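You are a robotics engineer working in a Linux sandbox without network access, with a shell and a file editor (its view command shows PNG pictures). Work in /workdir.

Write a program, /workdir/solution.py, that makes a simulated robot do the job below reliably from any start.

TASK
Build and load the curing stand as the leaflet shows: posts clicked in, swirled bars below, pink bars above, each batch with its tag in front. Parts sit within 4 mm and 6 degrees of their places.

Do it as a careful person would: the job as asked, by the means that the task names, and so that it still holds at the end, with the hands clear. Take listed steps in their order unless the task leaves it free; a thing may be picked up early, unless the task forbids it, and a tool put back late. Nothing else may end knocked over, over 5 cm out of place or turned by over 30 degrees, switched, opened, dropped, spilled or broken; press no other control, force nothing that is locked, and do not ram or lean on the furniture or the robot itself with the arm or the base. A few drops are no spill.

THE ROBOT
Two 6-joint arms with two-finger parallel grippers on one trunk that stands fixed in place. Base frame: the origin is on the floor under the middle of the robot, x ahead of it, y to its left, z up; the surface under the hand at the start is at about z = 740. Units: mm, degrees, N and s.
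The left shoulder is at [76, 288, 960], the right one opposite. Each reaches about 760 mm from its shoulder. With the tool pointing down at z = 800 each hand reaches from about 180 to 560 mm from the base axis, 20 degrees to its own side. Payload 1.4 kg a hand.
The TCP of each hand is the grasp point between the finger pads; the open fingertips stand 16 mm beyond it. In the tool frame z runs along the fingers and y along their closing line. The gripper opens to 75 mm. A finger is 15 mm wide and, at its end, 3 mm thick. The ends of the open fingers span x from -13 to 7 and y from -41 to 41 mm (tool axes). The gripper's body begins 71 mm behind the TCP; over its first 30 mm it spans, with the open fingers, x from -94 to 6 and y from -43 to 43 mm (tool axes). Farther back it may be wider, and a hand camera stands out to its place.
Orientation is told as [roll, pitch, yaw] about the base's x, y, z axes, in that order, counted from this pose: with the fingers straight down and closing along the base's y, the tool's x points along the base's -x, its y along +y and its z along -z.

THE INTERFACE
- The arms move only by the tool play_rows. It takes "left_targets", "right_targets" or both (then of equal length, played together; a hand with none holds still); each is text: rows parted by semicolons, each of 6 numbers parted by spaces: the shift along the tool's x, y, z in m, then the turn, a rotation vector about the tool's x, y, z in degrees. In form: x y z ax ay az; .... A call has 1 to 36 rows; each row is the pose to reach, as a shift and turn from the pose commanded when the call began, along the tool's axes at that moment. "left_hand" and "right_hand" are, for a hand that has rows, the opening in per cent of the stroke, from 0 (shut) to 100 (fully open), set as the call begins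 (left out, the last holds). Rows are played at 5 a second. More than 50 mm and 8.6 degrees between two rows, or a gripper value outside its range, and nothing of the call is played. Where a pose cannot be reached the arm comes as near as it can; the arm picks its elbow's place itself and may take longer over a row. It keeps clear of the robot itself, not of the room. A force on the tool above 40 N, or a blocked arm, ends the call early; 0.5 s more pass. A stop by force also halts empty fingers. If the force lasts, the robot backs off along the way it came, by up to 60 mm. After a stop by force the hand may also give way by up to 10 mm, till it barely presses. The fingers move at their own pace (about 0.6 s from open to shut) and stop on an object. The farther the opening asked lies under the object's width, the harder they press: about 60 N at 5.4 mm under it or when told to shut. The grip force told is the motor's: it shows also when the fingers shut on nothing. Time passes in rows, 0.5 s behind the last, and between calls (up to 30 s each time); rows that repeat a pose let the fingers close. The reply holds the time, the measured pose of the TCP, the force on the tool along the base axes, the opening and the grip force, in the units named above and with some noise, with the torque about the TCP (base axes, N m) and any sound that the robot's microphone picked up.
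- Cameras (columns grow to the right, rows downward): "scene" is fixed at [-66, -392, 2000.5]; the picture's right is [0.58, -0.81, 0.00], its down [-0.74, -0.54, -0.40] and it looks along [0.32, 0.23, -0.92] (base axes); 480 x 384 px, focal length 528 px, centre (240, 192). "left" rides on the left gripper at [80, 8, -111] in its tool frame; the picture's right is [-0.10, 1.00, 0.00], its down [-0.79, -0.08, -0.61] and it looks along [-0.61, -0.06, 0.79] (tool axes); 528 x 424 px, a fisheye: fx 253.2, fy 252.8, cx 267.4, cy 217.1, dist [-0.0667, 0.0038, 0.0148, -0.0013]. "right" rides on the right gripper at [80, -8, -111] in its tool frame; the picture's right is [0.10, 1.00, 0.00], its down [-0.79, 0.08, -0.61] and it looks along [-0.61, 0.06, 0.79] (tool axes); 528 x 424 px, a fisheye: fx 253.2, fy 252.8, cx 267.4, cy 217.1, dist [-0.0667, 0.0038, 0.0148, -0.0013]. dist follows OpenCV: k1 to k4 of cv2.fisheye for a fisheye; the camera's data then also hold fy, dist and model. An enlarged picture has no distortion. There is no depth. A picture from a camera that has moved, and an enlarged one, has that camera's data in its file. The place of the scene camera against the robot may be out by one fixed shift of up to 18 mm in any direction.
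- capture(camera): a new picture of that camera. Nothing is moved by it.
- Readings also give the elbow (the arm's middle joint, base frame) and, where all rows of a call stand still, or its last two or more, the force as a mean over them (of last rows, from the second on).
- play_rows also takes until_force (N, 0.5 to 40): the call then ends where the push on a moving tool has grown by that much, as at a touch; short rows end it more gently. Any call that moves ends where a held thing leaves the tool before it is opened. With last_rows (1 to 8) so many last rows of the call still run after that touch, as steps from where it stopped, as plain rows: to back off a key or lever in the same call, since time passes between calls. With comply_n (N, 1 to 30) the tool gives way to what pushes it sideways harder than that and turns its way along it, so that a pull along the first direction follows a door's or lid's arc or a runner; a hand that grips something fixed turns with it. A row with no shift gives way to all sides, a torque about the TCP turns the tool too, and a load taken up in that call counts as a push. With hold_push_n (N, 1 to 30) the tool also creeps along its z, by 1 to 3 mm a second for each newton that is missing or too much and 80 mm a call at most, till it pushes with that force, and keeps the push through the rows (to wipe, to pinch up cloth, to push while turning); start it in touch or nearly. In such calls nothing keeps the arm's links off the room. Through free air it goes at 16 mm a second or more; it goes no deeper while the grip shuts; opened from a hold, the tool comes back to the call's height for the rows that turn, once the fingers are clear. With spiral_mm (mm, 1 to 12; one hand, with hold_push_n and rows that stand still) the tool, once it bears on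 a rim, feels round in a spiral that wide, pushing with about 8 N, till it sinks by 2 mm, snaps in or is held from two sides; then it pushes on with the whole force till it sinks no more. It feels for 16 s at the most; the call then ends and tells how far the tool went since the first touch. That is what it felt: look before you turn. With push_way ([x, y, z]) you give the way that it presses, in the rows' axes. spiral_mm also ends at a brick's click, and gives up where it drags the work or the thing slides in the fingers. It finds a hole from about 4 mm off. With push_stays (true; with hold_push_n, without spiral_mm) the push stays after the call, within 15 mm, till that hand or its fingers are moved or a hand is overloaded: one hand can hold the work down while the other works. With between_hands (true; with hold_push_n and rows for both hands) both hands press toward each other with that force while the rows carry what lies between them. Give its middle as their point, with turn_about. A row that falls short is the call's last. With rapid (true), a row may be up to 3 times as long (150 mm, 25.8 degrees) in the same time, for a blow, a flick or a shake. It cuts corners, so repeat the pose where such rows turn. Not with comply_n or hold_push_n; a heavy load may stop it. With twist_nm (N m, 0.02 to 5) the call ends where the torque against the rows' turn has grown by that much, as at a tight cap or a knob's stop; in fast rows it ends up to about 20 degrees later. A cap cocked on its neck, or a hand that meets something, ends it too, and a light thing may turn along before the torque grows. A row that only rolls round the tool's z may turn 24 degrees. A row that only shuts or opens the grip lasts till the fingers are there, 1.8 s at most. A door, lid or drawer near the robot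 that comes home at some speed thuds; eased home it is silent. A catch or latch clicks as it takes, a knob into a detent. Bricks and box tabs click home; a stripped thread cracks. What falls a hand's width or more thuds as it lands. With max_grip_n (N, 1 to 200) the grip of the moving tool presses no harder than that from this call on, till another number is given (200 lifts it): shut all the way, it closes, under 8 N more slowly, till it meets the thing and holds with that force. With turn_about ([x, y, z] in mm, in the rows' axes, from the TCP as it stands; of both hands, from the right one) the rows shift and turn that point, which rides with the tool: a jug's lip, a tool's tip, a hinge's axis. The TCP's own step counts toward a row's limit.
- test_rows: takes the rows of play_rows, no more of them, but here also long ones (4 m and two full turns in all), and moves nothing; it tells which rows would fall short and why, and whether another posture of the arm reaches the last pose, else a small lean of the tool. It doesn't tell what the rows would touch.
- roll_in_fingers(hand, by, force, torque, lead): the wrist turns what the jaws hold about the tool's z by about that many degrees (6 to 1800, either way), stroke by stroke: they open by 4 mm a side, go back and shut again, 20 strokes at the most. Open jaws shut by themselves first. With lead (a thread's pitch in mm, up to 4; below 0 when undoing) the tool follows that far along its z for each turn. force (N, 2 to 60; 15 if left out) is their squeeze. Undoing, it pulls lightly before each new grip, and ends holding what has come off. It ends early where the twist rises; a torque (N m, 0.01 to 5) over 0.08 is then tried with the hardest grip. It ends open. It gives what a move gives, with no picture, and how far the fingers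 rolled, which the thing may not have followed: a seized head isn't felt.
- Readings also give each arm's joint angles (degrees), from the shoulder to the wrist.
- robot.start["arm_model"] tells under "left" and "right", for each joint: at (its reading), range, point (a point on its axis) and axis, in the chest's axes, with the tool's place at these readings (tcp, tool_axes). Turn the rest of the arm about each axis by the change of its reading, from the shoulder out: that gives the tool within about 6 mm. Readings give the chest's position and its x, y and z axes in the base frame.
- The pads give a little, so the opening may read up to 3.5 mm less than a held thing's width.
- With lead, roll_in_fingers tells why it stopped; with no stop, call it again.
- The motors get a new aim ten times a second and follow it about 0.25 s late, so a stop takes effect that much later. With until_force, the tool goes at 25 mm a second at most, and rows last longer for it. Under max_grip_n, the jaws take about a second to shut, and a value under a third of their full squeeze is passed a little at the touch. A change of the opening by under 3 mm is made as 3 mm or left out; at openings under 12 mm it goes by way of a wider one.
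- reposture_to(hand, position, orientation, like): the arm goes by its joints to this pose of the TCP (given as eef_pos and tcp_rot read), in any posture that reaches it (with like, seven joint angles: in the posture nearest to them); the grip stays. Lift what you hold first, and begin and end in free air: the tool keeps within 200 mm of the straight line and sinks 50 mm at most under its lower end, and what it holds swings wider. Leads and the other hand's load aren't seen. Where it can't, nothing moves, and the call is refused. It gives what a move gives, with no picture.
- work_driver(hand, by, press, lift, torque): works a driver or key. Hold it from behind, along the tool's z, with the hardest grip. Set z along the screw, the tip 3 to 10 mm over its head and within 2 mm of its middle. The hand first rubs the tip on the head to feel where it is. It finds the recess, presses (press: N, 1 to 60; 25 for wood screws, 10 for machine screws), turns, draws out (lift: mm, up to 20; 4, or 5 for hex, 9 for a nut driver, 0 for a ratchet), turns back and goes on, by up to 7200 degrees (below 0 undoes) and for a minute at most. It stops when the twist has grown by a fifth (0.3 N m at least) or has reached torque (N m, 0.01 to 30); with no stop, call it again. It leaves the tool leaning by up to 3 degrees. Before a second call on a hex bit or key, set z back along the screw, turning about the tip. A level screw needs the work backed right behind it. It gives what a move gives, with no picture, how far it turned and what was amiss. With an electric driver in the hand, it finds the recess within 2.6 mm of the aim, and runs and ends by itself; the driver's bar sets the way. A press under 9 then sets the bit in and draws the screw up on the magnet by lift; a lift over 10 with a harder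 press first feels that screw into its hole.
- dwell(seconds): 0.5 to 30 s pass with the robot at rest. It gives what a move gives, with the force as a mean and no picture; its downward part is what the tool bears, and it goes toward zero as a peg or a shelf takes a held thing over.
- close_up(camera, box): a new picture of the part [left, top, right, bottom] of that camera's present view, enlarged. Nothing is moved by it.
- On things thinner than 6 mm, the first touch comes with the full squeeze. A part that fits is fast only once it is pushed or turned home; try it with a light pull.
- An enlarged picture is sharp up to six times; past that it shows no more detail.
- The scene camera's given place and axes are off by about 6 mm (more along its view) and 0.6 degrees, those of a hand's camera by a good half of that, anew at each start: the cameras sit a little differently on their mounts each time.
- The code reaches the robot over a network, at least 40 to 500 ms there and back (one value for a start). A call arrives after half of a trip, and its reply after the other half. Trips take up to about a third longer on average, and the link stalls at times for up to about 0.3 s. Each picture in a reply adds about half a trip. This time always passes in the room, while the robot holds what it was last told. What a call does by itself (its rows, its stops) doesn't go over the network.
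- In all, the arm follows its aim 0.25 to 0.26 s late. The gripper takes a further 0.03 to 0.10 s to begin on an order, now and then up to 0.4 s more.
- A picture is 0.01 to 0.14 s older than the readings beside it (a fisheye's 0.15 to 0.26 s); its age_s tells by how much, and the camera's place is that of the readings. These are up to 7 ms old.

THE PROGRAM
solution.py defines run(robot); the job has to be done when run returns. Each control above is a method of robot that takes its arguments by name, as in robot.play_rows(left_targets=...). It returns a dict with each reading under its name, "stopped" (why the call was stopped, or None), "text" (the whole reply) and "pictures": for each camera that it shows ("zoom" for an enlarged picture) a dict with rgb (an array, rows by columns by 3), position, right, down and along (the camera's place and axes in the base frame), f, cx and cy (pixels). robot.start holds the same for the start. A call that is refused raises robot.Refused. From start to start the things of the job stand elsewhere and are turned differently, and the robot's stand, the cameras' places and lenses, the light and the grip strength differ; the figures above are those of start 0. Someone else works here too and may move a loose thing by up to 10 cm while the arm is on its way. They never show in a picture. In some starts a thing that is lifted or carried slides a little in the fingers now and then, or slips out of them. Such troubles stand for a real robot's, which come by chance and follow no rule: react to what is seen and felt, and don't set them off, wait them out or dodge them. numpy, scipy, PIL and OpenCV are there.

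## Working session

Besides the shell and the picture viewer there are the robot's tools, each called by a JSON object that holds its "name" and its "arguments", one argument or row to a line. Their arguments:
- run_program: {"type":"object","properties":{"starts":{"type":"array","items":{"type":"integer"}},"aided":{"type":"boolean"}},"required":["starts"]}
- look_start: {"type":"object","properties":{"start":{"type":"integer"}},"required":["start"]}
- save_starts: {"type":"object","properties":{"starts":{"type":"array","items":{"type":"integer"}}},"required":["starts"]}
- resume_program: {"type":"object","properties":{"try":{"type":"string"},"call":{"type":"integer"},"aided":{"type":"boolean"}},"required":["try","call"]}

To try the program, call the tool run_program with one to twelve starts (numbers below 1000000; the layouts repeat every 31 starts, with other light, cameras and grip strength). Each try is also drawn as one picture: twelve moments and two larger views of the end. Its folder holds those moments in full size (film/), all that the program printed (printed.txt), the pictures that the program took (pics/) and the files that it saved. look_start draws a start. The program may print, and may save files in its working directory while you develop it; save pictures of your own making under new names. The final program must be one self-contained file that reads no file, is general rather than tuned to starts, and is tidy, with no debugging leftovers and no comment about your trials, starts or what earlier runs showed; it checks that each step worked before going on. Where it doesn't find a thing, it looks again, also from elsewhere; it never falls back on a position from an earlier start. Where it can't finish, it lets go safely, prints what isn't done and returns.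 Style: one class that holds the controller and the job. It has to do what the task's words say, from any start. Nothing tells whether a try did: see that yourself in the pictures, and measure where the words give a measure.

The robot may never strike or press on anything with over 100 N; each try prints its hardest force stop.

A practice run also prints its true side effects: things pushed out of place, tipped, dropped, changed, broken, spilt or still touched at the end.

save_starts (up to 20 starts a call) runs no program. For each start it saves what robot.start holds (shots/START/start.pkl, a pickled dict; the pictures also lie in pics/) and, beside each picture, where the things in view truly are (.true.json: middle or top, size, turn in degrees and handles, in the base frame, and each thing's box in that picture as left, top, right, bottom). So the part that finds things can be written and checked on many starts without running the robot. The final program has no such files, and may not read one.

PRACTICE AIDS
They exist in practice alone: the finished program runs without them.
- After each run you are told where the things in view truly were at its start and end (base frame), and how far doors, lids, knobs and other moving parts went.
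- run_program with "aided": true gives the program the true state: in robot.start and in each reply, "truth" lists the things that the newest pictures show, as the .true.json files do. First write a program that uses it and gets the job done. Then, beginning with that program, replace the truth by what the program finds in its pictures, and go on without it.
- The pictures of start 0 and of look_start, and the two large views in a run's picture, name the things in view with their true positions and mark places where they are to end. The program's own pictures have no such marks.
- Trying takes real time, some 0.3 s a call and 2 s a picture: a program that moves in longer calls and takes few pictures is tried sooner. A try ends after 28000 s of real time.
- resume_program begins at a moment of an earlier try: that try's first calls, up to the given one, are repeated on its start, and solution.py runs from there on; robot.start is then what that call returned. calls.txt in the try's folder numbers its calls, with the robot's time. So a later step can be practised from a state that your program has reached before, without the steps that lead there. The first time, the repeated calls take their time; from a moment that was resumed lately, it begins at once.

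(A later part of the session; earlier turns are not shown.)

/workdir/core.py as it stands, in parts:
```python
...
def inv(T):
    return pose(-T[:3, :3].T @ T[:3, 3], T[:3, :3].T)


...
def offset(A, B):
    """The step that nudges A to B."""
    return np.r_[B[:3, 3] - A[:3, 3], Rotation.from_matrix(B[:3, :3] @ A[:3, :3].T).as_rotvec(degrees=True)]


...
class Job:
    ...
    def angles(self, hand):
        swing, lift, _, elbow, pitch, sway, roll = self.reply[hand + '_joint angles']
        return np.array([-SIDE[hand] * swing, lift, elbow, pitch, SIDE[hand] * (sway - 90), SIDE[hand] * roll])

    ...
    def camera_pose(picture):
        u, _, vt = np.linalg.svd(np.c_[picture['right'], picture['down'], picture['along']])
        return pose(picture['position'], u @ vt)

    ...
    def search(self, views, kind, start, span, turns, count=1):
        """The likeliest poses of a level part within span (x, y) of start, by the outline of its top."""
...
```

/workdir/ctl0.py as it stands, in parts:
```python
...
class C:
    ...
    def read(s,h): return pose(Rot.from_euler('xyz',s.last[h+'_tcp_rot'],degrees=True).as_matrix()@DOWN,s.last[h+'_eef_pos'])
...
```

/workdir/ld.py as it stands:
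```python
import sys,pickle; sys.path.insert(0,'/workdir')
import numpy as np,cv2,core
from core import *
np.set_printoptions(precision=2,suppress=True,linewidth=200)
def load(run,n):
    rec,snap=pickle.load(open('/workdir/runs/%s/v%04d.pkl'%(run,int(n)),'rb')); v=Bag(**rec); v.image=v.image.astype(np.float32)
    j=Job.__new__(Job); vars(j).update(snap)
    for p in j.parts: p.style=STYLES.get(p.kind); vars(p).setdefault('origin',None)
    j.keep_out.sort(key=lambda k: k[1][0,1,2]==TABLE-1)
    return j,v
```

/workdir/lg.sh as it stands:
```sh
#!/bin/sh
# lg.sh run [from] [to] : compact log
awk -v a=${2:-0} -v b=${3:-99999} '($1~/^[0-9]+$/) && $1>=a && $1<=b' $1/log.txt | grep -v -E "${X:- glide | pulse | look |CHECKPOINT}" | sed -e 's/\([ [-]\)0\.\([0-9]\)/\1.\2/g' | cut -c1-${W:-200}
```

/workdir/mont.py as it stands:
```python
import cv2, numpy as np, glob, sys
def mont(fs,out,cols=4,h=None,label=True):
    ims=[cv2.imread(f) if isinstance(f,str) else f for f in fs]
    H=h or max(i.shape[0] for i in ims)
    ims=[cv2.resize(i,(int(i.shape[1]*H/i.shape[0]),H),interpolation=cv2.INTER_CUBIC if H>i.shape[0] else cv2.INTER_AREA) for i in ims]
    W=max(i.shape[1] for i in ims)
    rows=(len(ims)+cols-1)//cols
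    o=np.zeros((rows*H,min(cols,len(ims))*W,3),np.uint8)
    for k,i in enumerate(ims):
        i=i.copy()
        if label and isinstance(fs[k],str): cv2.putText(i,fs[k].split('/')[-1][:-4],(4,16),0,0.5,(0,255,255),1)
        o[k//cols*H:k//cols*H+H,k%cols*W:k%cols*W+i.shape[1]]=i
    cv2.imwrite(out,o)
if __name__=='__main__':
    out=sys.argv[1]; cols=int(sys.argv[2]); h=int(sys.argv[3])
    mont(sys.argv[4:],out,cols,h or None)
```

```bash
cd /workdir && X="zzzz" W=150 sh lg.sh runs/066_start201 212 269 | grep pulse; grep -n "keep_out" parts/*.py; cat parts/a_geometry.py | sed -n 60,133p
```

```text
213 404   pulse [-.48 .51 .81 -1.20 1.50 .45] [-.70 .50 4.7 -2.60 1.80 .50]
214 405   pulse [.00 -1.50 -.36 -.89 .00 .00] [-.20 -2.70 .20 -1.30 .00 .00]
215 406   pulse [.28 .59 .50 -.36 .00 .00] [.20 2.60 -.70 .30 .00 .00]
216 408   pulse [.00 -1.47 .00 .00 .00 .00] [.00 -1.00 -1.90 .80 .00 .00]
217 409   pulse [.00 .00 .90 .00 .00 .00] [.00 -.50 1.20 -.10 .00 .00]
218 410   pulse [.00 .18 .57 -.50 .00 .00] [.00 -.90 4.8 -2.10 .00 .00]
219 412   pulse [.00 -.60 -.92 -.48 .00 .00] [.00 -1.00 -1.20 -.10 .00 .00]
220 413   pulse [.00 .57 .00 -.24 .00 .00] [.00 2.20 -2.30 1.20 .00 .00]
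221 414   pulse [.00 -.59 .21 .00 .00 .00] [.00 -.30 .60 -.30 .00 .00]
222 415   pulse [.00 -.50 .00 -.16 .00 .00] [.10 -.80 1.50 -.80 .00 .00]
223 416   pulse [.00 -.34 -.19 -.17 .00 .00] [-.10 .10 -1.00 .50 .00 .00]
225 418   pulse [.19 .68 -1.50 1.11 -.75 -.37] [.20 1.00 -2.00 1.30 -.80 -.30]
226 419   pulse [.15 .68 -1.50 1.11 -.40 -.23] [.10 1.00 -1.80 1.10 -.40 -.20]
227 420   pulse [.00 .56 -1.50 1.13 -.15 .00] [-.10 1.70 -3.7 2.10 .00 .00]
229 422   pulse [.00 .69 -1.50 .76 .00 .00] [.00 1.10 -1.00 1.10 .00 .00]
230 423   pulse [.00 .21 -1.50 .42 .00 .00] [.00 1.80 -2.50 1.70 .00 .00]
231 424   pulse [.00 -.34 -1.50 .21 -.13 .00] [.00 -3.9 3.1 -2.00 .00 .00]
232 426   pulse [.14 1.50 -1.20 .25 .00 .00] [.20 1.10 -1.70 .60 .00 .00]
233 427   pulse [.00 1.39 -1.23 .51 .00 .00] [.00 3.4 -4.6 2.50 .00 .00]
234 428   pulse [.00 .00 -.88 .40 .00 .00] [.00 -1.80 3.5 -1.30 .00 .00]
235 430   pulse [.00 .49 -1.50 .00 .00 .00] [.00 1.50 -3.1 .80 .00 .00]
236 431   pulse [.00 .00 -.83 .63 .00 .00] [.00 1.60 -2.90 2.30 .00 .00]
237 432   pulse [.00 .00 -.78 .00 .00 .00] [.00 -.70 1.90 -1.00 .00 .00]
238 434   pulse [.00 .00 -1.03 .00 .00 .00] [.00 -1.70 2.80 -1.90 .00 .00]
239 435   pulse [.00 .26 -1.17 .41 .00 .00] [.00 -.10 -.90 .00 -.10 .00]
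245 448   pulse [.00 .78 -1.50 -.54 .00 .00] [.00 -4.6 7.3 -5.8 .00 -.10]
248 451   pulse [.00 1.11 -1.50 .23 .00 -.05] [.00 4.4 -3.5 4.7 .00 .10]
249 452   pulse [.00 .25 -1.50 -.35 .00 -.06] [.10 -2.80 4.3 -4.8 .00 -.10]
250 454   pulse [.00 .50 -1.50 .27 .00 -.05] [.00 1.60 -4.2 1.20 .00 .00]
251 455   pulse [-.06 .58 -1.50 .45 .00 .00] [.00 .70 -.70 -.40 -.10 .00]
252 456   pulse [.00 .46 -1.50 .72 .00 -.07] [.00 1.90 -2.60 .70 .00 .00]
253 457   pulse [.00 .00 -1.50 1.08 .00 .00] [.00 -1.40 1.30 -.70 .00 .00]
254 458   pulse [.00 .45 -1.50 1.07 .00 -.08] [.00 2.00 -2.70 1.80 .00 -.30]
255 460   pulse [.00 .00 -1.50 .99 .00 .00] [.00 1.20 -2.30 1.70 .00 .00]
256 461   pulse [-.10 -.15 -1.50 .73 .00 .12] [-.20 -2.10 1.60 -1.00 .00 .20]
257 462   pulse [.00 .70 -1.50 .75 .00 .00] [.00 1.80 -1.40 1.00 .00 .00]
258 464   pulse [.00 .00 -1.50 .68 .00 .00] [.00 2.60 -3.3 2.80 .00 .00]
259 465   pulse [.00 -.78 -1.50 .00 .00 .00] [.10 -4.3 3.7 -3.3 .00 .00]
260 466   pulse [.00 1.05 -1.50 .74 .00 .00] [.00 3.6 -4.6 2.60 .00 .00]
261 468   pulse [.00 -.42 -1.25 .66 .00 .00] [.00 -1.90 2.00 -1.00 .00 .00]
262 469   pulse [.00 .60 -1.43 .60 .00 .00] [.00 .40 -3.3 .10 .00 .00]
263 470   pulse [.00 1.01 .23 1.41 .00 .00] [-.10 3.3 .40 2.80 .00 .00]
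264 471   pulse [.00 -1.16 -1.50 -.17 .00 .00] [.10 -1.20 -1.90 -1.20 .00 .00]
265 472   pulse [.00 .00 -.18 .80 .00 .00] [.00 -1.90 .90 -.80 .00 .00]
266 474   pulse [.00 1.11 .23 .99 .00 .00] [.00 2.00 .50 1.90 .10 -.10]
parts/c_seeing.py:87:        self.keep_out = [(np.eye(4), np.array([((0, -2000, 0), (2000, 2000, TABLE - 1))]))]
parts/d_moving.py:178:                       if part.T is not None and part.hand is None and part is not but] + self.keep_out)
parts/e_job.py:176:        self.keep_out[:0] = [leaflet, next_door]
def offset(A, B):
    """The step that nudges A to B."""
    return np.r_[B[:3, 3] - A[:3, 3], Rotation.from_matrix(B[:3, :3] @ A[:3, :3].T).as_rotvec(degrees=True)]


def riding(arm):
    """The matrix that turns a body's step into the step of a point at arm from its origin."""
    rows = np.eye(6)
    rows[:3, 3:] = np.radians(np.cross(arm, np.eye(3)))
    return rows


def raised(T, height):
    return pose((0, 0, height)) @ T


def heading(T):
    return np.degrees(np.arctan2(T[1, 0], T[0, 0]))


def unit(v):
    return v / (np.linalg.norm(v, axis=-1, keepdims=True) + 1e-12)


def tool_turn(yaw=0.0, tilt=0.0):
    """Fingers down, then swung ahead by tilt about their closing line, then turned by yaw."""
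    return rz(yaw) @ ry(-tilt) @ DOWN


def shoulder(hand):
    return np.array([60.0, 300.0 * SIDE[hand], 960.0])


def chain(hand, q):
    """The tool's pose and the Jacobian (mm and degrees per degree) at the six joint angles q."""
    A = rz(q[0])
    B = A @ ry(q[1])
    C = B @ ry(q[2] - 90)
    D = C @ ry(q[3] - 90)
    R = D @ rx(q[4]) @ rz(q[5]) @ DOWN
    links = [shoulder(hand), A @ [20, 0, 0], B @ [0, 0, 264], C @ [245, 0, 60], D @ [0, 0, -74], np.zeros(3)]
    points = np.cumsum(links, 0)
    tcp = points[-1] + R @ [44, 0, 166.3]
    axes = np.array([A[:, 2], A[:, 1], A[:, 1], A[:, 1], D[:, 0], -R[:, 2]])
    return pose(tcp, R), np.c_[np.radians(np.cross(axes, tcp - points)), axes].T


def joints(hand, T, least_bend=0.0):
    """The joint angles that bring the tool to T, or as near as an arm with that bend at the elbow comes."""
    R = T[:3, :3]
    wrist = T[:3, 3] - R @ [44, 0, 166.3] - shoulder(hand)
    swing = np.degrees(np.arctan2(wrist[1], wrist[0]))
    M = rz(-swing) @ R @ DOWN
    pitch = np.degrees(np.arctan2(M[0, 2], M[2, 2]))
    v = rz(-swing) @ wrist + ry(pitch) @ [0, 0, 74] - [20, 0, 0]
    upper, fore = 264.0, np.hypot(245, 60)
    bend = np.arccos(np.clip((v[0] ** 2 + v[2] ** 2 - upper ** 2 - fore ** 2) / (2 * upper * fore), -1, 1))
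    bend = max(bend, np.radians(least_bend))
    lift = np.degrees(np.arctan2(v[0], v[2]) - np.arctan2(fore * np.sin(bend), upper + fore * np.cos(bend)))
    elbow = np.degrees(bend + np.arctan2(60, 245))
    return np.array([swing, lift, elbow, pitch + 180 - lift - elbow,
                     np.degrees(np.arcsin(-M[1, 2])), np.degrees(np.arctan2(M[1, 0], M[1, 1]))])


def friction(q):
    """Degrees by which each joint trails its command; the shoulder's share grows with its load."""
    reach = 20 + 264 * np.sin(np.radians(q[1])) + 252 * np.sin(np.radians(q[1] + q[2] - 14))
    return np.array([0.36, 0.25 + 0.0026 * reach, 0.9, 0.78, 0.68, 0.6])


def joint_margin(q):
    """Degrees left to the nearest end of a joint's useful range; those of a nearly straight elbow count half."""
    return min(((q - JOINT_LOW) / [1, 1, 2, 1, 1, 1]).min(), (JOINT_HIGH - q).min())
```

```bash
cd /workdir && R=runs/066_start201; python3 mont.py v/m.jpg 3 430 $R/o0210.jpg $R/o0212.jpg $R/o0228.jpg $R/o0240.jpg $R/o0242.jpg $R/o0267.jpg; sed -n 140,215p parts/b_models.py
```

```text
def hand_points(opening):
    """Points on the skin of the gripper, its camera and the wrist, in the tool frame."""
    points = [skin((-94, -45, -100), (7, 45, -66), 15), skin((-80, -36, -230), (-8, 36, -110), 40),
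              skin((66, -24, -130), (98, 24, -101), 13), skin((10, -15, -140), (60, 15, -110), 15)]
    for z, s in product((16, 8, 0, -10, -20, -30, -40, -50, -58), (-1, 1)):
        back = np.interp(-z, (-16, 38, 53, 58), (-9, -45, -70, -94))
        thick = np.interp(-z, (-16, 14, 50), (2.5, 6.8, 24.5))
        points += [lattice((back, s * y, z), (4.5 if z > 12 else 7, s * y, z), 10) for y in (opening / 2, opening / 2 + thick)]
    return np.vstack(points)


PAD = np.array([-5.0, 0.0, 6.0])        # the middle of the finger pads in the tool frame
# The trunk and the shoulders, which the arms keep out of by their readings.
TRUNK_FRONT = 165.0
TRUNK = np.array([((-300, -440, 0), (TRUNK_FRONT, 440, 857))], float)
SHOULDERS = np.array([((-50, 230, 856), (126, 370, 1060)), ((-50, -370, 856), (126, -230, 1060))], float)
ROBOT = solids([(np.eye(4), TRUNK), (np.eye(4), SHOULDERS)])
SHELF_BOXES = np.array(
    [((50.5 * s - 6.5, -136, 0), (50.5 * s + 6.5, 136, 17)) for s in (-1, 1)]
    + [((-57, 153 * s - 17, 0), (57, 153 * s + 17, 17)) for s in (-1, 1)]
    + [((23 * s - 6, -136, 0), (23 * s + 6, 136, 8)) for s in (-1, 1)]
    + [((-44, 48 * k - 8, 8), (44, 48 * k + 8, 16.7)) for k in range(-2, 3)] + [((-74, -33, 0), (-57, 33, 17))], float)
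SHELF_OUTLINE = {'bottom shelf': shelf_outline(False), 'green shelf': shelf_outline(True)}
SOAPS = ('swirled bar', 'pink bar')
# A fallen bar is a kind of its own, with z upward and y between the faces by which it can be taken.
POSTURES = {'': BAR, 'flat ': BAR[[0, 2, 1]], 'tall ': BAR[[2, 1, 0]]}
BOXES = {'bottom shelf': SHELF_BOXES, 'green shelf': SHELF_BOXES, 'rack': np.array([(-RACK, RACK)]),
         **{posture + soap: np.array([(-half, half)]) for soap in SOAPS for posture, half in POSTURES.items()},
         'swirl tag': np.array([(-TAG, TAG)]), 'rose tag': np.array([(-TAG, TAG)]),
         'post': np.array([((-7, -7, 0), (7, 7, POST_BODY)), ((-3, -3, -PEG_DOWN), (3, 3, POST_BODY + PEG_UP))], float)}
# For finding a way a post counts as thick up to its tip, so that it cannot slip between the hand's points.
HULLS = {**BOXES, 'post': np.array([((-7.5, -7.5, 0), (7.5, 7.5, POST_BODY + PEG_UP))])}


def plain(kind):
    """A kind without its posture."""
    return ' '.join(kind.split()[-2:])


def sunk(kind, T):
    """How far the lowest corner of a bar or a tag at T would lie under the table's top."""
    return TABLE - T[2, 3] + np.abs(T[2, :3]) @ BOXES[kind][0, 1]


def over_shelf(shelf, T):
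    return (np.abs(apply(inv(shelf), T[:3, 3])[:2]) < (57, 170)).all()


def intrusion(points, berth):
    """How far ahead points at the trunk's front have to go to keep a berth from it."""
    x, y, z = points.T
    near = (x > TRUNK_FRONT - 7) & (np.abs(y) < 445) & (z < 866)
    return TRUNK_FRONT + berth - x[near].min(initial=TRUNK_FRONT + berth)


def outline(kind, eye, enlarged=False):
    """The outline samples of a part as seen from eye, both in its own frame; a tag's crease shows only when enlarged."""
    if kind in SHELF_OUTLINE:
        return SHELF_OUTLINE[kind]
    if kind == 'post':
        return post_outline(eye)
    crease = ANY if enlarged else None
    return box_outline(BOXES[kind][0, 1], eye, *{
        'rack': (DARK_WOOD, None, 4, 0.15), 'pink bar': (PINK, BRIGHT, 3, 0.25), 'swirled bar': (ANY, ANY, 3, 0.3),
        'rose tag': (PINK, crease, 2, 0.15), 'swirl tag': (ANY, crease, 2, 0.15)}[plain(kind)])


def crosses(points, eye, boxes, grow, start=0.0):
    """Which sight lines from the points to the eye run through a box, from start mm along them on."""
    way = eye - points
    length = np.linalg.norm(way, axis=1)
    way = way / length[:, None]
    way[np.abs(way) < 1e-9] = 1e-9
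    hit = np.zeros(len(points), bool)
    for low, high in boxes:
        a, b = (low - grow - points) / way, (high + grow - points) / way
```

View /workdir/v/m.jpg

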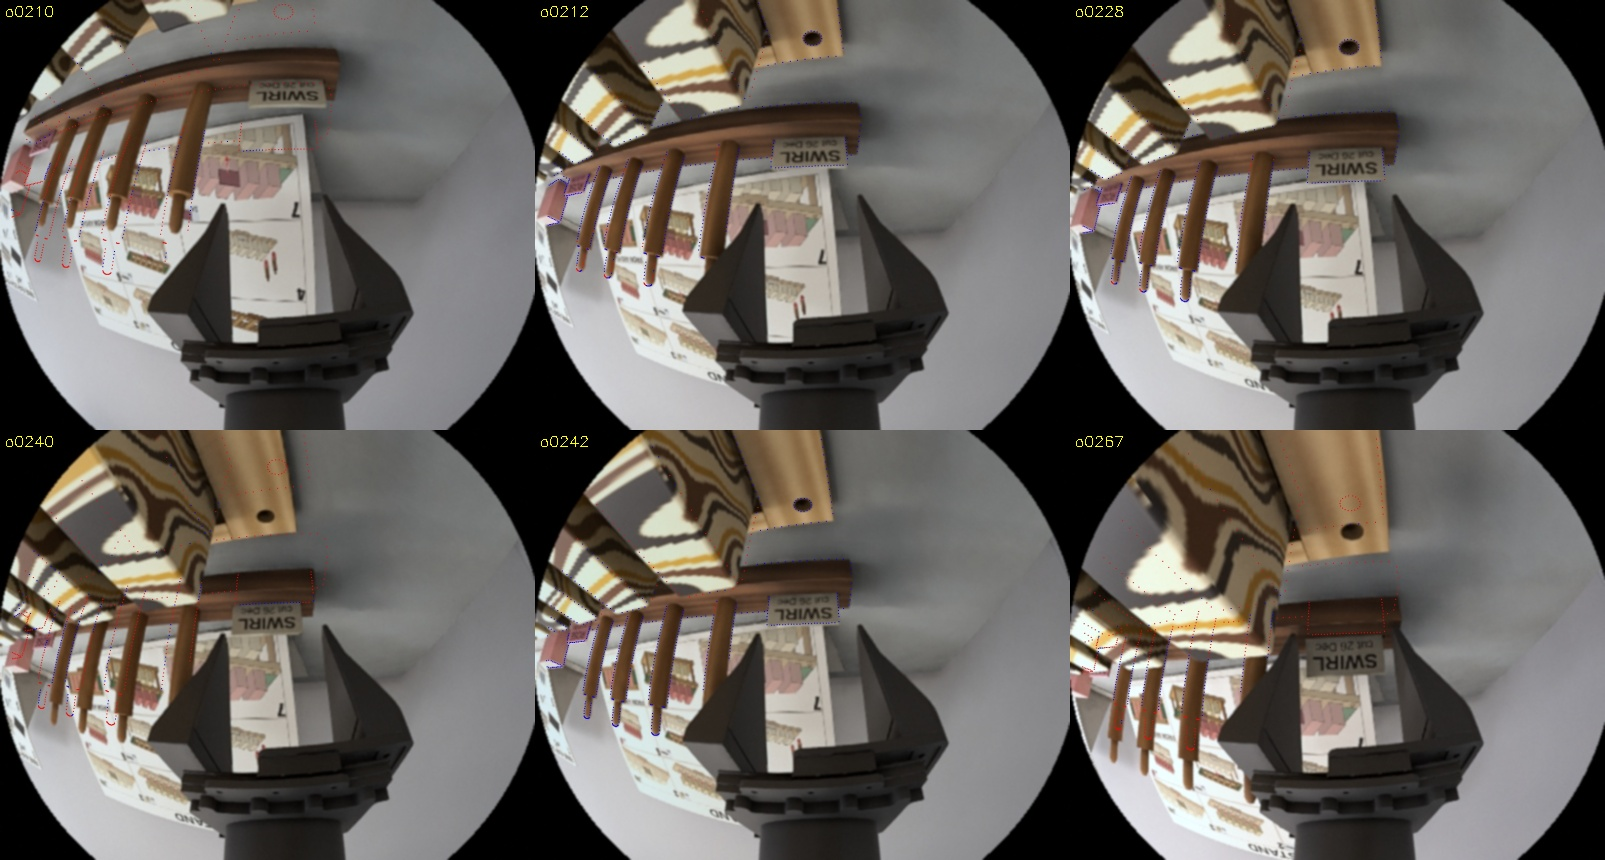

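```bash
cd /workdir && cat > tosc.py <<'E'
import glob,re
import numpy as np
from collections import defaultdict
rec=defaultdict(list); ep=[]
for f in sorted(glob.glob('runs/0[4-6]*/log.txt')):
    q=None; cur=[]
    def flush():
        if q is not None and cur and q[2]<48: ep.append((q.copy(),f[5:-8],n0,len(cur),np.sqrt(np.mean(np.square(cur)))))
    for l in open(f):
        m=re.match(r'(\d+) \d+ glide (\w+) \[(.*?)\] q \[(.*?)\] \[(.*?)\]',l)
        if m:
            flush(); cur=[]; n0=m[1]
            q=np.array(m[4].split(),float); continue
        m=re.match(r'(\d+) \d+ +pulse \[(.*?)\] \[(.*?)\]',l)
        if m and q is not None:
            s,r=(np.array(x.split(),float) for x in (m[2],m[3]))
            rec[int(q[2]//3*3)].append(r[2]-s[2]); cur.append(r[2]-s[2])
    flush()
for k in sorted(rec):
    if k<66: a=np.array(rec[k]); print(k,len(a),'rms %.2f'%np.sqrt((a**2).mean()),'>1.5: %.2f'%(np.abs(a)>1.5).mean())
np.set_printoptions(precision=1,suppress=True)
for e in sorted(ep,key=lambda e:e[0][2]):
    if e[0][2]<41 or e[4]>0.9: print(e[0],*e[1:4],'%.2f'%e[4])
E
python3 tosc.py; grep -n "JOINT_LOW" parts/a_geometry.py | head -2
```

```text
12 20 rms 3.16 >1.5: 0.55
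30 5 rms 0.60 >1.5: 0.00
33 41 rms 1.87 >1.5: 0.29
36 90 rms 0.76 >1.5: 0.03
39 48 rms 0.83 >1.5: 0.08
42 227 rms 1.31 >1.5: 0.14
45 496 rms 0.45 >1.5: 0.01
48 750 rms 0.46 >1.5: 0.02
51 874 rms 0.38 >1.5: 0.01
54 1464 rms 0.30 >1.5: 0.00
57 1623 rms 0.30 >1.5: 0.00
60 1509 rms 0.25 >1.5: 0.00
63 1415 rms 0.25 >1.5: 0.00
[-23.1  80.8  13.8  60.2   5.5  16.9] 066_start201 244 20 3.16
[ 37.6  74.   31.8  53.6 -16.1 -36.8] 058_start186 279 5 0.60
[-22.5  71.   33.5  51.7   4.6  16.4] 066_start201 209 25 2.32
[-21.8  70.7  35.5  45.8   2.4  16.1] 066_start201 275 12 0.86
[-17.8  66.2  35.6  62.   -9.6 -85.1] 061_start28 233 4 0.53
[-33.   57.6  36.2  79.3   2.3  40. ] 064_start25 510 18 0.45
[ 55.6  68.6  37.4  53.9 -27.1 -49.2] 044_start42 216 45 0.92
[ 33.4  56.7  37.8  75.7  -1.6 -29.1] 049_start48 509 13 0.55
[19.8 67.6 38.  55.  21.4 76.4] 061_start23 243 2 0.95
[ 55.8  67.6  38.5  53.4 -27.7 -49.3] 042_start11 171 1 0.05
[-13.5  66.2  38.6  60.8 -28.8 -88.8] 061_start28 255 5 0.59
[-24.   67.4  38.8  51.    6.   23.3] 042_start19 238 5 0.75
[-24.   67.4  38.9  50.6   6.1  23.2] 044_start50 231 1 0.10
[-29.5  60.4  39.   46.7   1.2  -0.8] 058_start174 324 1 1.93
[-29.4  60.3  39.1  46.8   1.3  -0.5] 042_start19 316 3 0.39
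[-24.1  67.2  39.1  50.5   6.2  23.2] 045_start50 208 1 0.03
[-68.2  64.8  39.6  52.9 -14.5   5.5] 064_start25 575 1 0.02
[ 55.8  67.8  39.8  51.9 -27.7 -48.9] 049_start42 201 8 0.35
[ 7.4 66.3 40.  62.4 30.3 81.6] 064_start189 281 2 0.60
[-23.9  70.7  40.1  47.    5.6  22.8] 042_start19 245 5 1.34
[ 7.4 66.3 40.1 62.3 30.2 81.5] 064_start158 294 1 0.03
[-22.8  67.7  40.6  45.7   5.1  16.1] 058_start170 229 12 1.18
[-22.   68.   40.9  42.6   3.2  17. ] 045_start46 200 1 0.58
[ 39.8  65.3  43.5  47.2 -21.3 -34.4] 058_start186 207 60 2.36
[-13.5  62.9  44.1  64.  -10.7 -86. ] 042_start15 195 2 1.07
[-21.7  54.8  44.6  56.6   2.4  -0.7] 042_start17 287 2 0.96
[34.6 54.8 44.6 54.2  0.7 -1.6] 061_start30 355 3 1.05
[27.1 56.2 44.7 47.6 -1.4 -2.3] 058_start187 563 5 1.05
[-4.7 60.7 45.8 65.5 19.9 75.4] 064_start51 203 1 1.74
[22.5 62.7 46.6 60.2 20.  62.6] 049_start138 256 5 0.95
[ 54.4  50.2  46.9  56.1 -26.1 -48.1] 064_start192 517 5 1.00
[22.4 62.3 47.1 59.5 20.7 62.9] 045_start45 216 2 1.07
[65.8 60.4 47.4 65.2  2.5 15. ] 051_start136 32 2 0.91
[70.6 60.6 47.9 52.6 12.6 12.1] 042_start10 25 7 1.01
21:JOINT_LOW, JOINT_HIGH = np.array([-120, -60, 30, -86, -84, -115]), np.array([120, 110, 165, 86, 84, 115])
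132:    return min(((q - JOINT_LOW) / [1, 1, 2, 1, 1, 1]).min(), (JOINT_HIGH - q).min())
```

```bash
cd /workdir && cat > t201b.py <<'E'
from ld import *
R='066_start201'
for n in (208,210,212,224,228,240,242,267,269,274,276,283,289,291):
    j,v=load(R,n); r=j.reply
    print(n,'t %.1f'%r['t'],'age',v.lens.get('age_s'),'q',j.angles('left'),'read',v.read[:3,3],'cam',(inv(v.read)@j.camera_pose(v.lens))[:3,3],'F',r['left_wrist_force'], 'aim-read',offset(v.read,j.aim['left']))
E
python3 t201b.py; grep -E "^ *(20[7-9]|21[0-3]|239|24[0-7]) " runs/066_start201/calls.txt; X=" pulse |CHECKPOINT" W=250 sh lg.sh runs/058_start186 206 292
```

```text
208 t 395.6 age 0.196 q [-30.5  48.6  67.9  50.7   7.6  28.1] read [473.9  58.  834.9] cam [  80.59    8.   -110.79] F [-1.4, 1.4, -4.0] aim-read [ 3.46 -2.42 15.06 -0.8  -1.16  0.  ]
210 t 402.0 age 0.19 q [-22.3  71.8  30.1  52.7   4.1  16.3] read [606.3  75.1 819.7] cam [  80.81    8.21 -110.58] F [1.3, -1.2, 3.7] aim-read [ -3.47   3.72 -21.2    0.52   1.67  -0.48]
212 t 402.0 age 0.183 q [-22.3  71.8  30.1  52.7   4.1  16.3] read [604.1  76.4 815.6] cam [  80.67    7.92 -110.71] F [1.3, -1.2, 3.7] aim-read [ -1.27   2.42 -17.1    0.29   1.08  -0.46]
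224 t 416.4 age 0.204 q [-23.   70.   36.   48.2   5.9  16.8] read [602.2  75.  804.9] cam [  80.36    8.24 -110.88] F [-4.3, 1.0, -2.0] aim-read [ 0.99  0.35  1.29 -0.07 -0.22  0.02]
228 t 420.5 age 0.179 q [-22.8  73.7  28.5  52.7   4.7  16.3] read [603.9  73.2 805.1] cam [  80.02    8.15 -111.1 ] F [7.6, -2.7, -0.4] aim-read [-0.97  0.67  0.17  0.04  0.15  0.  ]
240 t 436.7 age 0.191 q [-22.5  76.1  23.3  55.9   4.6  16.3] read [607.9  73.7 809.1] cam [  78.54    7.41 -112.62] F [-1.7, 0.7, 0.0] aim-read [-1.74  0.38 -2.79  0.22  0.38 -0.  ]
242 t 436.7 age 0.183 q [-22.5  76.1  23.3  55.9   4.6  16.3] read [605.4  74.9 806.8] cam [  80.37    7.57 -110.85] F [-1.7, 0.7, 0.0] aim-read [ 0.76 -0.82 -0.49 -0.01 -0.2   0.01]
267 t 475.6 age 0.206 q [-23.1  78.8  16.4  56.4   5.5  16.7] read [610.7  69.  795.7] cam [  73.7     6.57 -115.25] F [-3.4, 0.7, 2.0] aim-read [ 6.03 -3.22 11.45 -0.94 -1.81 -0.01]
269 t 475.6 age 0.202 q [-23.1  78.8  16.4  56.4   5.5  16.7] read [618.6  65.8 816.6] cam [  80.25    8.06 -111.22] F [-3.4, 0.7, 2.0] aim-read [-1.87 -0.02 -9.45  0.14  0.72 -0.06]
274 t 489.4 age 0.204 q [-23.   71.6  30.1  49.    4.8  15.5] read [616.2  66.5 821.1] cam [  81.98    8.76 -110.17] F [2.3, -2.5, 3.2] aim-read [ -4.71   9.12 -23.84   1.59   1.88   0.14]
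276 t 494.1 age 0.211 q [-21.9  71.4  33.6  46.5   2.   16.2] read [614.4  70.3 807. ] cam [  80.45    8.1  -110.93] F [-8.3, 2.4, 1.9] aim-read [  1.42   2.53 -12.68  -0.46   0.64   0.65]
283 t 501.8 age 0.206 q [-22.1  69.   38.7  43.8   3.1  16.7] read [610.6  72.1 805.5] cam [  80.23    8.23 -111.19] F [-3.1, 2.1, -0.7] aim-read [-0.34  0.19 -0.62  0.25  0.12  0.08]
289 t 508.3 age 0.206 q [-22.1  67.7  41.5  42.1   2.5  16.7] read [608.3  71.7 804.9] cam [  80.32    8.   -111.09] F [7.4, -1.8, 0.1] aim-read [-1.61  0.54 -1.12  0.17  0.4  -0.  ]
291 t 509.8 age 0.206 q [-22.   67.6  42.1  42.    2.5  16.7] read [606.7  72.7 803.1] cam [  80.12    8.02 -111.01] F [3.7, -2.3, 0.4] aim-read [-1.33  0.06 -1.1   0.15  0.32 -0.05]
207 395.6 s play_rows
208 395.7 s capture
209 400.1 s play_rows
210 400.2 s capture
211 402.0 s dwell
212 402.1 s capture
213 403.6 s play_rows
239 434.7 s play_rows
240 434.8 s capture
241 436.7 s dwell
242 436.8 s capture
243 441.0 s play_rows
244 447.2 s play_rows
245 448.5 s play_rows
246 449.3 s play_rows
247 450.2 s reposture_to
206 433 glide left [1.28 -.83 -2.05 -.27 .15 .12] q [24.0 9.1 97.9 75.9 -.21 -25.0] [.09 -.45 .06 .11 .19 -.17] [1.00 -1.00 1.00 1.00 -1.00 -1.00]
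207 441 glide right [.04 -.31 -1.21 -.28 -.22 .07] q [39.8 65.3 43.5 47.2 -21.3 -34.4] [-.06 .11 -.63 .49 .36 -.13] [1.00 1.00 1.00 -1.00 -1.00 -1.00]
208 441 look right [528.3 19.7 811.6] jump [-.01 .10 .46 .01 -.01 .01] b0.97 r0.99
208 441 follow swirl tag 19 [-.31 -.42 .09 .07 .55 -.08] .78
208 441 follow swirl tag 19 [-1.77 -.15 .26 .38 .29 -4.1] .88
228 468 trim right 4.9p* 4.3p* 3.9p* 3.4x* 3.1p* 3.2x* 3.5x* 3.3x* 2.8x* 3.0x* 3.1x* 6.8x* 5.8x* 4.4x* 2.7x* 4.6x* 4.4x* 2.3x* 3.3x* 5.1x* [-5.7 -4.6 -3.4 1.97 -2.84 .59] st [-.08 .08 .04 -.15 -.06 .11]
229 468 look right [522.4 15.9 809.8] jump [-4.1 .61 -1.61 .03 .16 .28] b0.92 r1.00
229 468 follow swirl tag 19 [.31 -.57 .16 -.00 .84 1.43] .95
229 468 poise [-12.7 -4.7 -5.4 2.44 -3.2 -4.8]
236 477 SHORT 3 ["an: row 1 (row 1: the arm can't take that pose from this posture; short by 8.0 mm and 1.0 degrees)"]
251 496 trim right 8.7x* 9.3x* 5.1x* 4.9x* 5.6x* 6.6x* 4.7z* 4.9x* 5.6x* 4.4x* 6.1x* 4.8x* 4.1x* 5.8x* 4.3x* 6.2x* 5.5x* 5.4z* 8.1x* 5.2x* [-2.74 -.63 17.0 3.9 -5.4 .64] st [-.03 -.32 .44 -.14 -.11 -.19]
252 496 look right [529.1 15.6 822.7] jump [-3.9 -4.1 -8.7 -.72 .87 .08] b0.99 r1.00
252 496 follow swirl tag 19 [-2.20 -.58 -.14 -.11 -1.63 -.87] .87
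252 496 poise [-2.89 -5.3 8.0 3.1 -2.26 3.1]
255 500 SHORT 3 ["an: row 1 (row 1: the arm can't take that pose from this posture; short by 3.0 mm and 1.0 degrees)"]
266 514 SHORT 3 ["an: row 3 (row 3: the arm can't take that pose from this posture; short by 5.0 mm and .0 degrees)"]
275 525 SHORT 3 ["an: row 1 (row 1: the arm can't take that pose from this posture; short by 6.0 mm and 1.0 degrees)"]
277 527 trim right 3.1y* 4.6y* 5.3x* 3.8y* 4.7y* 4.4x* 1.8y* 5.8x* 6.7x* 4.4y* 4.3y* 3.4y* 5.1x* 3.1x* 3.4y* 3.6y* 3.6y* 3.0y* 4.2x* 6.4x* [-6.4 -6.5 -5.7 1.65 -2.13 .45] st [.09 -.37 .35 -.39 -.15 -.30]
278 527 look right [529.9 17.5 817.3] jump [4.0 3.3 8.7 .62 -.47 -.06] b0.96 r1.00
278 527 follow swirl tag 19 [2.11 -1.04 .28 .04 1.92 2.56] .88
278 527 poise [-7.4 -2.44 1.75 2.21 -6.1 -3.1]
279 532 glide right [-1.12 -2.60 -6.6 -.75 .28 -.05] q [37.6 74.0 31.8 53.6 -16.1 -36.8] [.03 -.33 -.62 .38 .45 -.15] [.00 1.00 1.00 -1.00 .00 .00]
284 539 trim right 9.0x* 7.5x* 4.3x* 5.0z* 4.5x* [-7.6 -4.6 -5.1 2.36 -3.5 .10] st [.16 -.40 .31 -.34 -.18 -.22]
284 539 at grasp [-7.2 -4.8 -5.7 2.30 -3.6 .08]
285 542 closed 49.40 16.80
286 546 glide right [-21.3 -15.6 5.4 .83 -.78 -.01] q [36.7 80.5 13.8 70.4 -13.3 -33.3] [.02 4.3 -6.5 3.4 -.15 .05] [-1.00 -1.00 -1.00 1.00 1.00 .00]
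288 555 glide right [-1.68 -.24 -1.17 -.18 .04 .27] q [37.3 18.3 129.1 11.3 -14.6 -34.5] [-.17 .01 -.30 .17 .09 -.13] [1.00 1.00 1.00 -1.00 -1.00 -1.00]
289 555 look right [340.9 -121.7 795.2] jump [3.7 .01 .49 -.12 -.54 -.27] b0.94 g1.00
289 555 grip swirl tag [-1.23 -.15 -2.33 1.39 9.6 .06] .88
290 555 close [-.28 .01 .35 .39 2.18 1.64] [-.03 .02 .06] .68
290 555 miss [3.8 1.78 -3.3 -.84 -11.2 -1.88]
291 558 glide right [-.74 -2.54 -2.30 -.10 .57 -.24] q [42.7 15.0 138.2 -1.33 -24.8 -37.8] [.42 -.26 -.11 -.23 -.36 .04] [1.00 -1.00 1.00 -1.00 -1.00 -1.00]
292 558 look right [337.0 -123.5 791.8] jump [-.33 -.54 -1.07 -.04 .10 .05] b0.97 g0.99
292 558 grip swirl tag [-.18 -.10 -5.4 .24 1.08 .02] .78
```

```bash
cd /workdir && cat > tj3.py <<'E'
import glob,re
from collections import defaultdict
rec=defaultdict(lambda: defaultdict(list))
for f in sorted(glob.glob('runs/0[4-6]*/log.txt')):
    s=int(re.search(r'start(\d+)',f)[1]) if re.search(r'start(\d+)',f) else None
    if s is None or int(f[5:8])<49: continue
    for l in open(f):
        m=re.match(r'(\d+) \d+ plan (.*?) \d+ (\w+) turn .*? tilt (\S+) lean (\S+) at (\[.*?\]) open (\d+) spare (\S+) \[.*?\] J3 (\S+)',l)
        if m and float(m[9])<47: rec[m[2]][s%31].append('%d:%s t%.0f l%s s%s J%.0f'%(s,m[3][0],float(m[4]),m[5],m[8],float(m[9])))
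for k in rec:
    print('==',k)
    for lay in sorted(rec[k]): print(lay,' | '.join(rec[k][lay][:7]))
E
python3 tj3.py; sed -n 150,177p parts/e_job.py
```

```text
== swirled bar
0 186:l t10 l0 s8 J44
3 158:r t35 l-14 s8 J46 | 189:r t35 l-14 s8 J47
5 191:r t10 l0 s8 J46 | 191:l t10 l0 s8 J47
9 133:l t20 l7 s8 J44
10 134:r t20 l0 s8 J47 | 134:r t20 l0 s8 J46
11 166:r t35 l17 s2 J46 | 166:r t35 l17 s2 J45
15 170:l t10 l14 s5 J43 | 201:l t20 l14 s8 J47
20 20:l t20 l0 s8 J46 | 20:l t20 l0 s8 J46 | 51:l t20 l0 s8 J46 | 82:l t20 l0 s8 J47
23 23:l t28 l0 s8 J46
28 28:l t10 l17 s2 J36 | 28:l t28 l14 s5 J39
== swirl tag
0 186:r t20 l-3 s2 J43 | 186:l t20 l-6 s8 J46 | 186:r t20 l-3 s2 J43
3 158:l t20 l-6 s8 J47
9 133:l t32 l-6 s5 J45
15 139:l t30 l-3 s2 J34 | 139:l t40 l-6 s0.50 J41 | 170:l t32 l-3 s2 J41 | 201:l t30 l-3 s2 J33 | 201:l t32 l-3 s2 J36 | 201:l t35 l-6 s0.50 J35
19 174:l t25 l-6 s2.50 J39
== rose tag
3 158:r t30 l-9 s8 J47 | 158:r t30 l-6 s5 J40 | 189:r t30 l-6 s5 J40
4 190:r t25 l0 s5 J46
6 192:r t30 l0 s5 J44
14 138:r t25 l-3 s8 J47
17 48:r t25 l0 s8 J46
20 20:r t25 l-6 s5 J46 | 51:r t25 l-6 s5 J45 | 82:r t25 l-6 s5 J45
23 23:r t25 l-12 s2.50 J38
25 25:r t30 l-3 s5 J40
== post
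1 156:l t22 l0 s8 J46 | 156:r t29 l0 s8 J45 | 187:l t22 l0 s8 J47 | 187:r t29 l0 s8 J45
3 158:r t29 l0 s8 J45 | 158:r t29 l0 s8 J44 | 158:l t36 l0 s5 J42 | 189:l t36 l0 s5 J41
4 159:r t29 l0 s8 J46 | 190:r t29 l0 s8 J45
6 192:l t22 l0 s8 J44
10 41:r t15 l0 s8 J44 | 134:r t15 l0 s8 J44
11 42:l t15 l0 s8 J47
12 136:r t15 l0 s8 J47 | 167:r t15 l0 s8 J46
17 172:l t22 l0 s8 J44
19 174:l t36 l0 s5 J39
20 20:r t29 l0 s8 J45 | 51:r t29 l0 s8 J45 | 82:r t29 l0 s8 J45
21 21:r t22 l0 s8 J45
23 23:r t36 l0 s8 J45
24 24:l t15 l0 s8 J46 | 24:r t15 l0 s8 J47
27 27:r t36 l0 s5 J42
30 30:r t22 l0 s8 J45
== pink bar
1 156:r t28 l0 s8 J47 | 187:r t28 l0 s8 J46
3 158:l t35 l14 s5 J43 | 189:l t35 l14 s5 J42
9 133:r t10 l14 s8 J46
10 41:r t10 l0 s8 J45 | 134:r t10 l0 s8 J44
20 82:l t35 l0 s8 J46
23 23:l t20 l-7 s8 J45
25 25:l t35 l14 s5 J45 | 25:l t20 l-14 s5 J40
        self.rest()
        for hand in ('left', 'right'):
            backward += self.survey_shelves(hand)
            rack_views.append(self.survey_rack(hand))
            if hand == 'left':
                self.pin_table()
                for y in RACK_POSTS:
                    self.set_in(self.new_part('post'), self.rack, pose((0, y, RACK[2] - 2)))
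            for _ in POCKETS:
                self.new_part(BATCH[hand])
            self.survey_bars(BATCH[hand], hand)
        seats = [pose((0, y, 15)) for y in RACK_TAGS]
        face = lattice((-1.5, -20, 0), (-1.5, 20, 16), 4)
        seats.sort(key=lambda seat: np.median(self.colours(rack_views, self.rack.T @ seat, face) @ PINK[:3]))
        for kind, seat in zip(('swirl tag', 'rose tag'), seats):
            self.set_in(self.new_part(kind), self.rack, seat)
        self.note('holder', backward)
        for shelf, vote in zip((self.bottom, self.green), backward):
            shelf.T = shelf.T @ pose(R=rz(180 * (vote > 0.3)))
        self.fence()

    def fence(self):
        """Keeps the hands off the leaflet, which leans back behind all the parts, and off the next workplace."""
        foot = max(self.rack.T[0, 3] + 50, *(part.T[0, 3] + 15 for part in self.parts))
        leaflet = pose((foot, self.bottom.T[1, 3], TABLE), ry(30)), np.array([((0, -300, 40), (60, 300, 330))], float)
        next_door = pose(self.bottom.T[:3, 3]), np.array([((-260, -700, 0), (200, -415, 70))], float)
        self.keep_out[:0] = [leaflet, next_door]
```

```bash
cd /workdir && cat > tj4.py <<'E'
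import glob,re
import numpy as np
np.set_printoptions(precision=1,suppress=True)
out=[]
for f in sorted(glob.glob('runs/0[4-6]*/log.txt')):
    cur=None
    for l in open(f):
        m=re.match(r'(\d+) \d+ plan (.*?) \d+ (\w+) turn .*? tilt (\S+) lean (\S+) at (\[.*?\]) open (\d+) spare (\S+) \[.*?\] J3 (\S+)',l)
        if m:
            cur=dict(run=f[5:-8],n=int(m[1]),kind=m[2],hand=m[3][0],tilt=float(m[4]),lean=float(m[5]),open=int(m[7]),off=np.zeros(6),k=0,sup=0,fol=None,lands=0) if 'tag' in m[2] and int(m[7])>50 else None
            if cur: out.append(cur)
        if not cur: continue
        m=re.match(r'(\d+) \d+ follow \w+ tag \d+ \[(.*?)\] (\S+)',l)
        if m and cur['fol'] is None: cur['fol']=np.array(m[2].split(),float)
        m=re.match(r'(\d+) \d+ grip .*? \[(.*?)\] (\S+)',l)
        if m and cur['k']==0: cur['off']+=np.array(m[2].split(),float)
        m=re.match(r'(\d+) \d+ close \[(.*?)\] \[.*?\] (\S+)',l)
        if m and cur['k']==0: cur['off']+=np.array(m[2].split(),float); cur['k']=1; cur['sup']=float(m[3])
        if re.match(r'\d+ \d+ in \[',l): cur['lands']+=1
        m=re.match(r'(\d+) \d+ result',l)
        if m: cur['calls']=int(m[1])-cur['n']; cur=None
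for c in sorted(out,key=lambda c:(c['kind'],abs(c['lean']),c['hand'])):
    if c['k'] and c['kind']=='rose tag': print(c['run'],c['hand'],'t%.0f l%.0f'%(c['tilt'],c['lean']),'off',c['off'][[0,2,4]],'sup',c['sup'],'fol',c['fol'][[0,4]],'calls',c.get('calls'),'lands',c['lands'])
E
python3 tj4.py
```

```text
045_start43 l t20 l0 off [-0.2  1.   0.6] sup 0.89 fol [1.3 0.9] calls 30 lands 1
045_start49 l t20 l0 off [-0.1  0.8  0.3] sup 0.86 fol [2.4 0.8] calls 30 lands 1
045_start50 l t25 l0 off [-0.1  1.   0.2] sup 0.91 fol [1.2 1.1] calls 34 lands 2
049_start142 l t20 l0 off [-0.   0.6  0.2] sup 0.95 fol [1.5 1. ] calls 40 lands 2
049_start41 l t20 l0 off [-0.   1.4  0.1] sup 0.92 fol [0.7 1.1] calls 32 lands 1
051_start134 l t20 l0 off [ 0.2  3.2 -0.9] sup 0.86 fol [0.9 1.1] calls 47 lands 1
051_start136 l t20 l0 off [-0.1  0.8  0.6] sup 0.83 fol [2.7 0.7] calls 135 lands 3
051_start142 l t20 l0 off [-0.1  0.9  0.1] sup 0.93 fol [1.5 0.6] calls 41 lands 1
051_start157 l t20 l0 off [-0.1  1.   0.2] sup 0.83 fol [0.8 1.4] calls 46 lands 1
051_start160 l t20 l0 off [-0.   1.2  0. ] sup 0.91 fol [1.2 0.8] calls 60 lands 1
051_start162 l t20 l0 off [-0.2  1.3  0.5] sup 0.79 fol [2.3 1.1] calls 32 lands 1
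058_start167 l t20 l0 off [-0.1  2.2  0. ] sup 0.88 fol [2.1 1.1] calls 33 lands 1
058_start173 l t20 l0 off [-0.1  0.5  0.3] sup 0.92 fol [0.2 0.7] calls 34 lands 1
058_start174 l t25 l0 off [-0.2  0.2  1. ] sup 0.84 fol [3.1 0.5] calls 97 lands 5
061_start188 l t20 l0 off [-0.1  1.2  0.3] sup 0.88 fol [0.3 0.9] calls 34 lands 1
061_start24 l t20 l0 off [-0.   1.5  0.1] sup 0.87 fol [0.6 0.8] calls 44 lands 1
061_start26 l t20 l0 off [-0.1  1.5  0.1] sup 0.85 fol [0.9 1. ] calls 39 lands 1
061_start28 l t20 l0 off [-0.2  0.1  0.7] sup 0.87 fol [1.  0.9] calls 26 lands 1
064_start158 l t20 l0 off [-0.   1.8 -0.3] sup 0.88 fol [1.2 0.8] calls 41 lands 1
064_start189 l t20 l0 off [ 0.1  3.5 -0.5] sup 0.8 fol [2.4 0.6] calls 38 lands 1
064_start191 l t20 l0 off [-0.1  1.5  0.3] sup 0.92 fol [0.  0.8] calls 29 lands 1
064_start29 l t20 l0 off [-0.1  0.9  0.5] sup 0.92 fol [2.4 0.7] calls 61 lands 1
045_start16 r t20 l0 off [-0.1 -0.6  0.4] sup 0.84 fol [-0.1  0. ] calls 69 lands 2
045_start42 r t20 l0 off [-0.2 -1.2  0.9] sup 0.83 fol [-2.4  0. ] calls 69 lands 3
045_start44 r t20 l0 off [ 0.1  1.  -0.8] sup 0.91 fol [0.8 0.1] calls 153 lands 5
045_start45 r t20 l0 off [-0.3 -0.9  1.1] sup 0.88 fol [1.4 0.1] calls 38 lands 1
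045_start47 r t20 l0 off [-0.1 -0.2  0.4] sup 0.86 fol [0.1 0. ] calls 37 lands 1
049_start137 r t20 l0 off [ 0.  -1.4 -0.1] sup 0.92 fol [0.7 0. ] calls 59 lands 1
049_start138 r t20 l0 off [-0.2 -1.2  0.8] sup 0.9 fol [-2.1  0. ] calls 51 lands 2
049_start140 r t20 l0 off [-0.1  0.5  0.6] sup 0.81 fol [-0.4  0.1] calls 46 lands 1
049_start42 r t20 l0 off [-0.  -0.6  0.2] sup 0.8 fol [-0.5  0. ] calls 36 lands 1
049_start48 r t20 l0 off [-0.2 -0.6  0.6] sup 0.86 fol [-1.9  0. ] calls 34 lands 1
049_start79 r t20 l0 off [-0.1  0.1  0.6] sup 0.92 fol [0.7 0. ] calls 38 lands 1
051_start155 r t15 l0 off [ 0.1  3.5 -0.2] sup 0.81 fol [1.  1.1] calls 25 lands 1
051_start156 r t20 l0 off [-0.2 -0.4  0.9] sup 0.85 fol [-1.8  0. ] calls 52 lands 1
051_start158 r t20 l0 off [-0.4 -1.3  1.1] sup 0.67 fol [-6.   0.1] calls 305 lands 8
051_start159 r t20 l0 off [-0.3 -0.9  1. ] sup 0.86 fol [1.1 0.1] calls 65 lands 3
051_start161 r t20 l0 off [-0.2 -0.7  0.9] sup 0.85 fol [-1.3  0. ] calls 100 lands 2
052_start133 r t20 l0 off [ 0.2  7.4 -0.7] sup 0.9 fol [2.9 1.8] calls 34 lands 1
055_start16 r t20 l0 off [ 0.  -3.3 -0.2] sup 0.91 fol [1.7 0.1] calls 34 lands 1
058_start166 r t20 l0 off [-0.3 -3.1  1.4] sup 0.81 fol [-0.3  0. ] calls 59 lands 3
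058_start168 r t20 l0 off [ 0.2  1.1 -0.6] sup 0.87 fol [3.7 0. ] calls 53 lands 2
058_start169 r t20 l0 off [-0.1 -0.2  0.3] sup 0.88 fol [-1.3  0. ] calls 35 lands 1
058_start171 r t20 l0 off [-0.2  0.9  0.4] sup 0.83 fol [0.7 0.1] calls 115 lands 3
058_start172 r t20 l0 off [-0.2 -0.2  0.8] sup 0.89 fol [-0.6  0. ] calls 38 lands 1
058_start186 r t15 l0 off [ 0.   1.9 -0.2] sup 0.9 fol [-0.2  1.1] calls 134 lands 3
058_start187 r t20 l0 off [-0.1 -0.   0.5] sup 0.85 fol [-0.6  0. ] calls 42 lands 1
061_start21 r t20 l0 off [-0.5 -2.8  1.1] sup 0.81 fol [-0.9  0. ] calls 75 lands 1
061_start23 r t30 l0 off [-0.2  0.7  1. ] sup 0.78 fol [-2.6  0. ] calls 49 lands 1
061_start27 r t20 l0 off [-0.1  0.3  0.6] sup 0.83 fol [-0.7  0. ] calls 74 lands 3
061_start30 r t20 l0 off [-0.2 -0.9  1. ] sup 0.81 fol [-1.7  0.1] calls 132 lands 2
064_start190 r t20 l0 off [-0.2  0.2  0.8] sup 0.8 fol [0.7 0. ] calls 58 lands 1
064_start192 r t20 l0 off [-0.2 -0.3  0.7] sup 0.91 fol [-1.8  0.1] calls 89 lands 2
064_start20 r t20 l0 off [-0.2 -0.2  0.5] sup 0.87 fol [-0.1  0. ] calls 43 lands 1
064_start22 r t20 l0 off [-0.2 -0.4  1.1] sup 0.79 fol [-0.1  0. ] calls 69 lands 2
064_start25 r t20 l0 off [-0.2  1.4  0.6] sup 0.84 fol [-0.9  0.1] calls 49 lands 2
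064_start51 r t20 l0 off [-0.1 -1.   0.6] sup 0.86 fol [-1.6  0. ] calls 38 lands 1
064_start53 r t20 l0 off [-0.2 -0.4  0.8] sup 0.78 fol [-2.5  0. ] calls 36 lands 1
064_start82 r t20 l0 off [-0.1 -0.4  0.1] sup 0.9 fol [-2.5  0. ] calls 36 lands 1
045_start46 l t25 l6 off [-1.2 -1.9  5.4] sup 0.9 fol [1.7 1.1] calls 279 lands 19
053_start139 r t15 l6 off [ 0.1  0.5 -0.4] sup 0.89 fol [3.  2.1] calls 42 lands 1
066_start201 r t15 l6 off [ 1.7  6.7 -8. ] sup 0.77 fol [2.9 2. ] calls None lands 118
```

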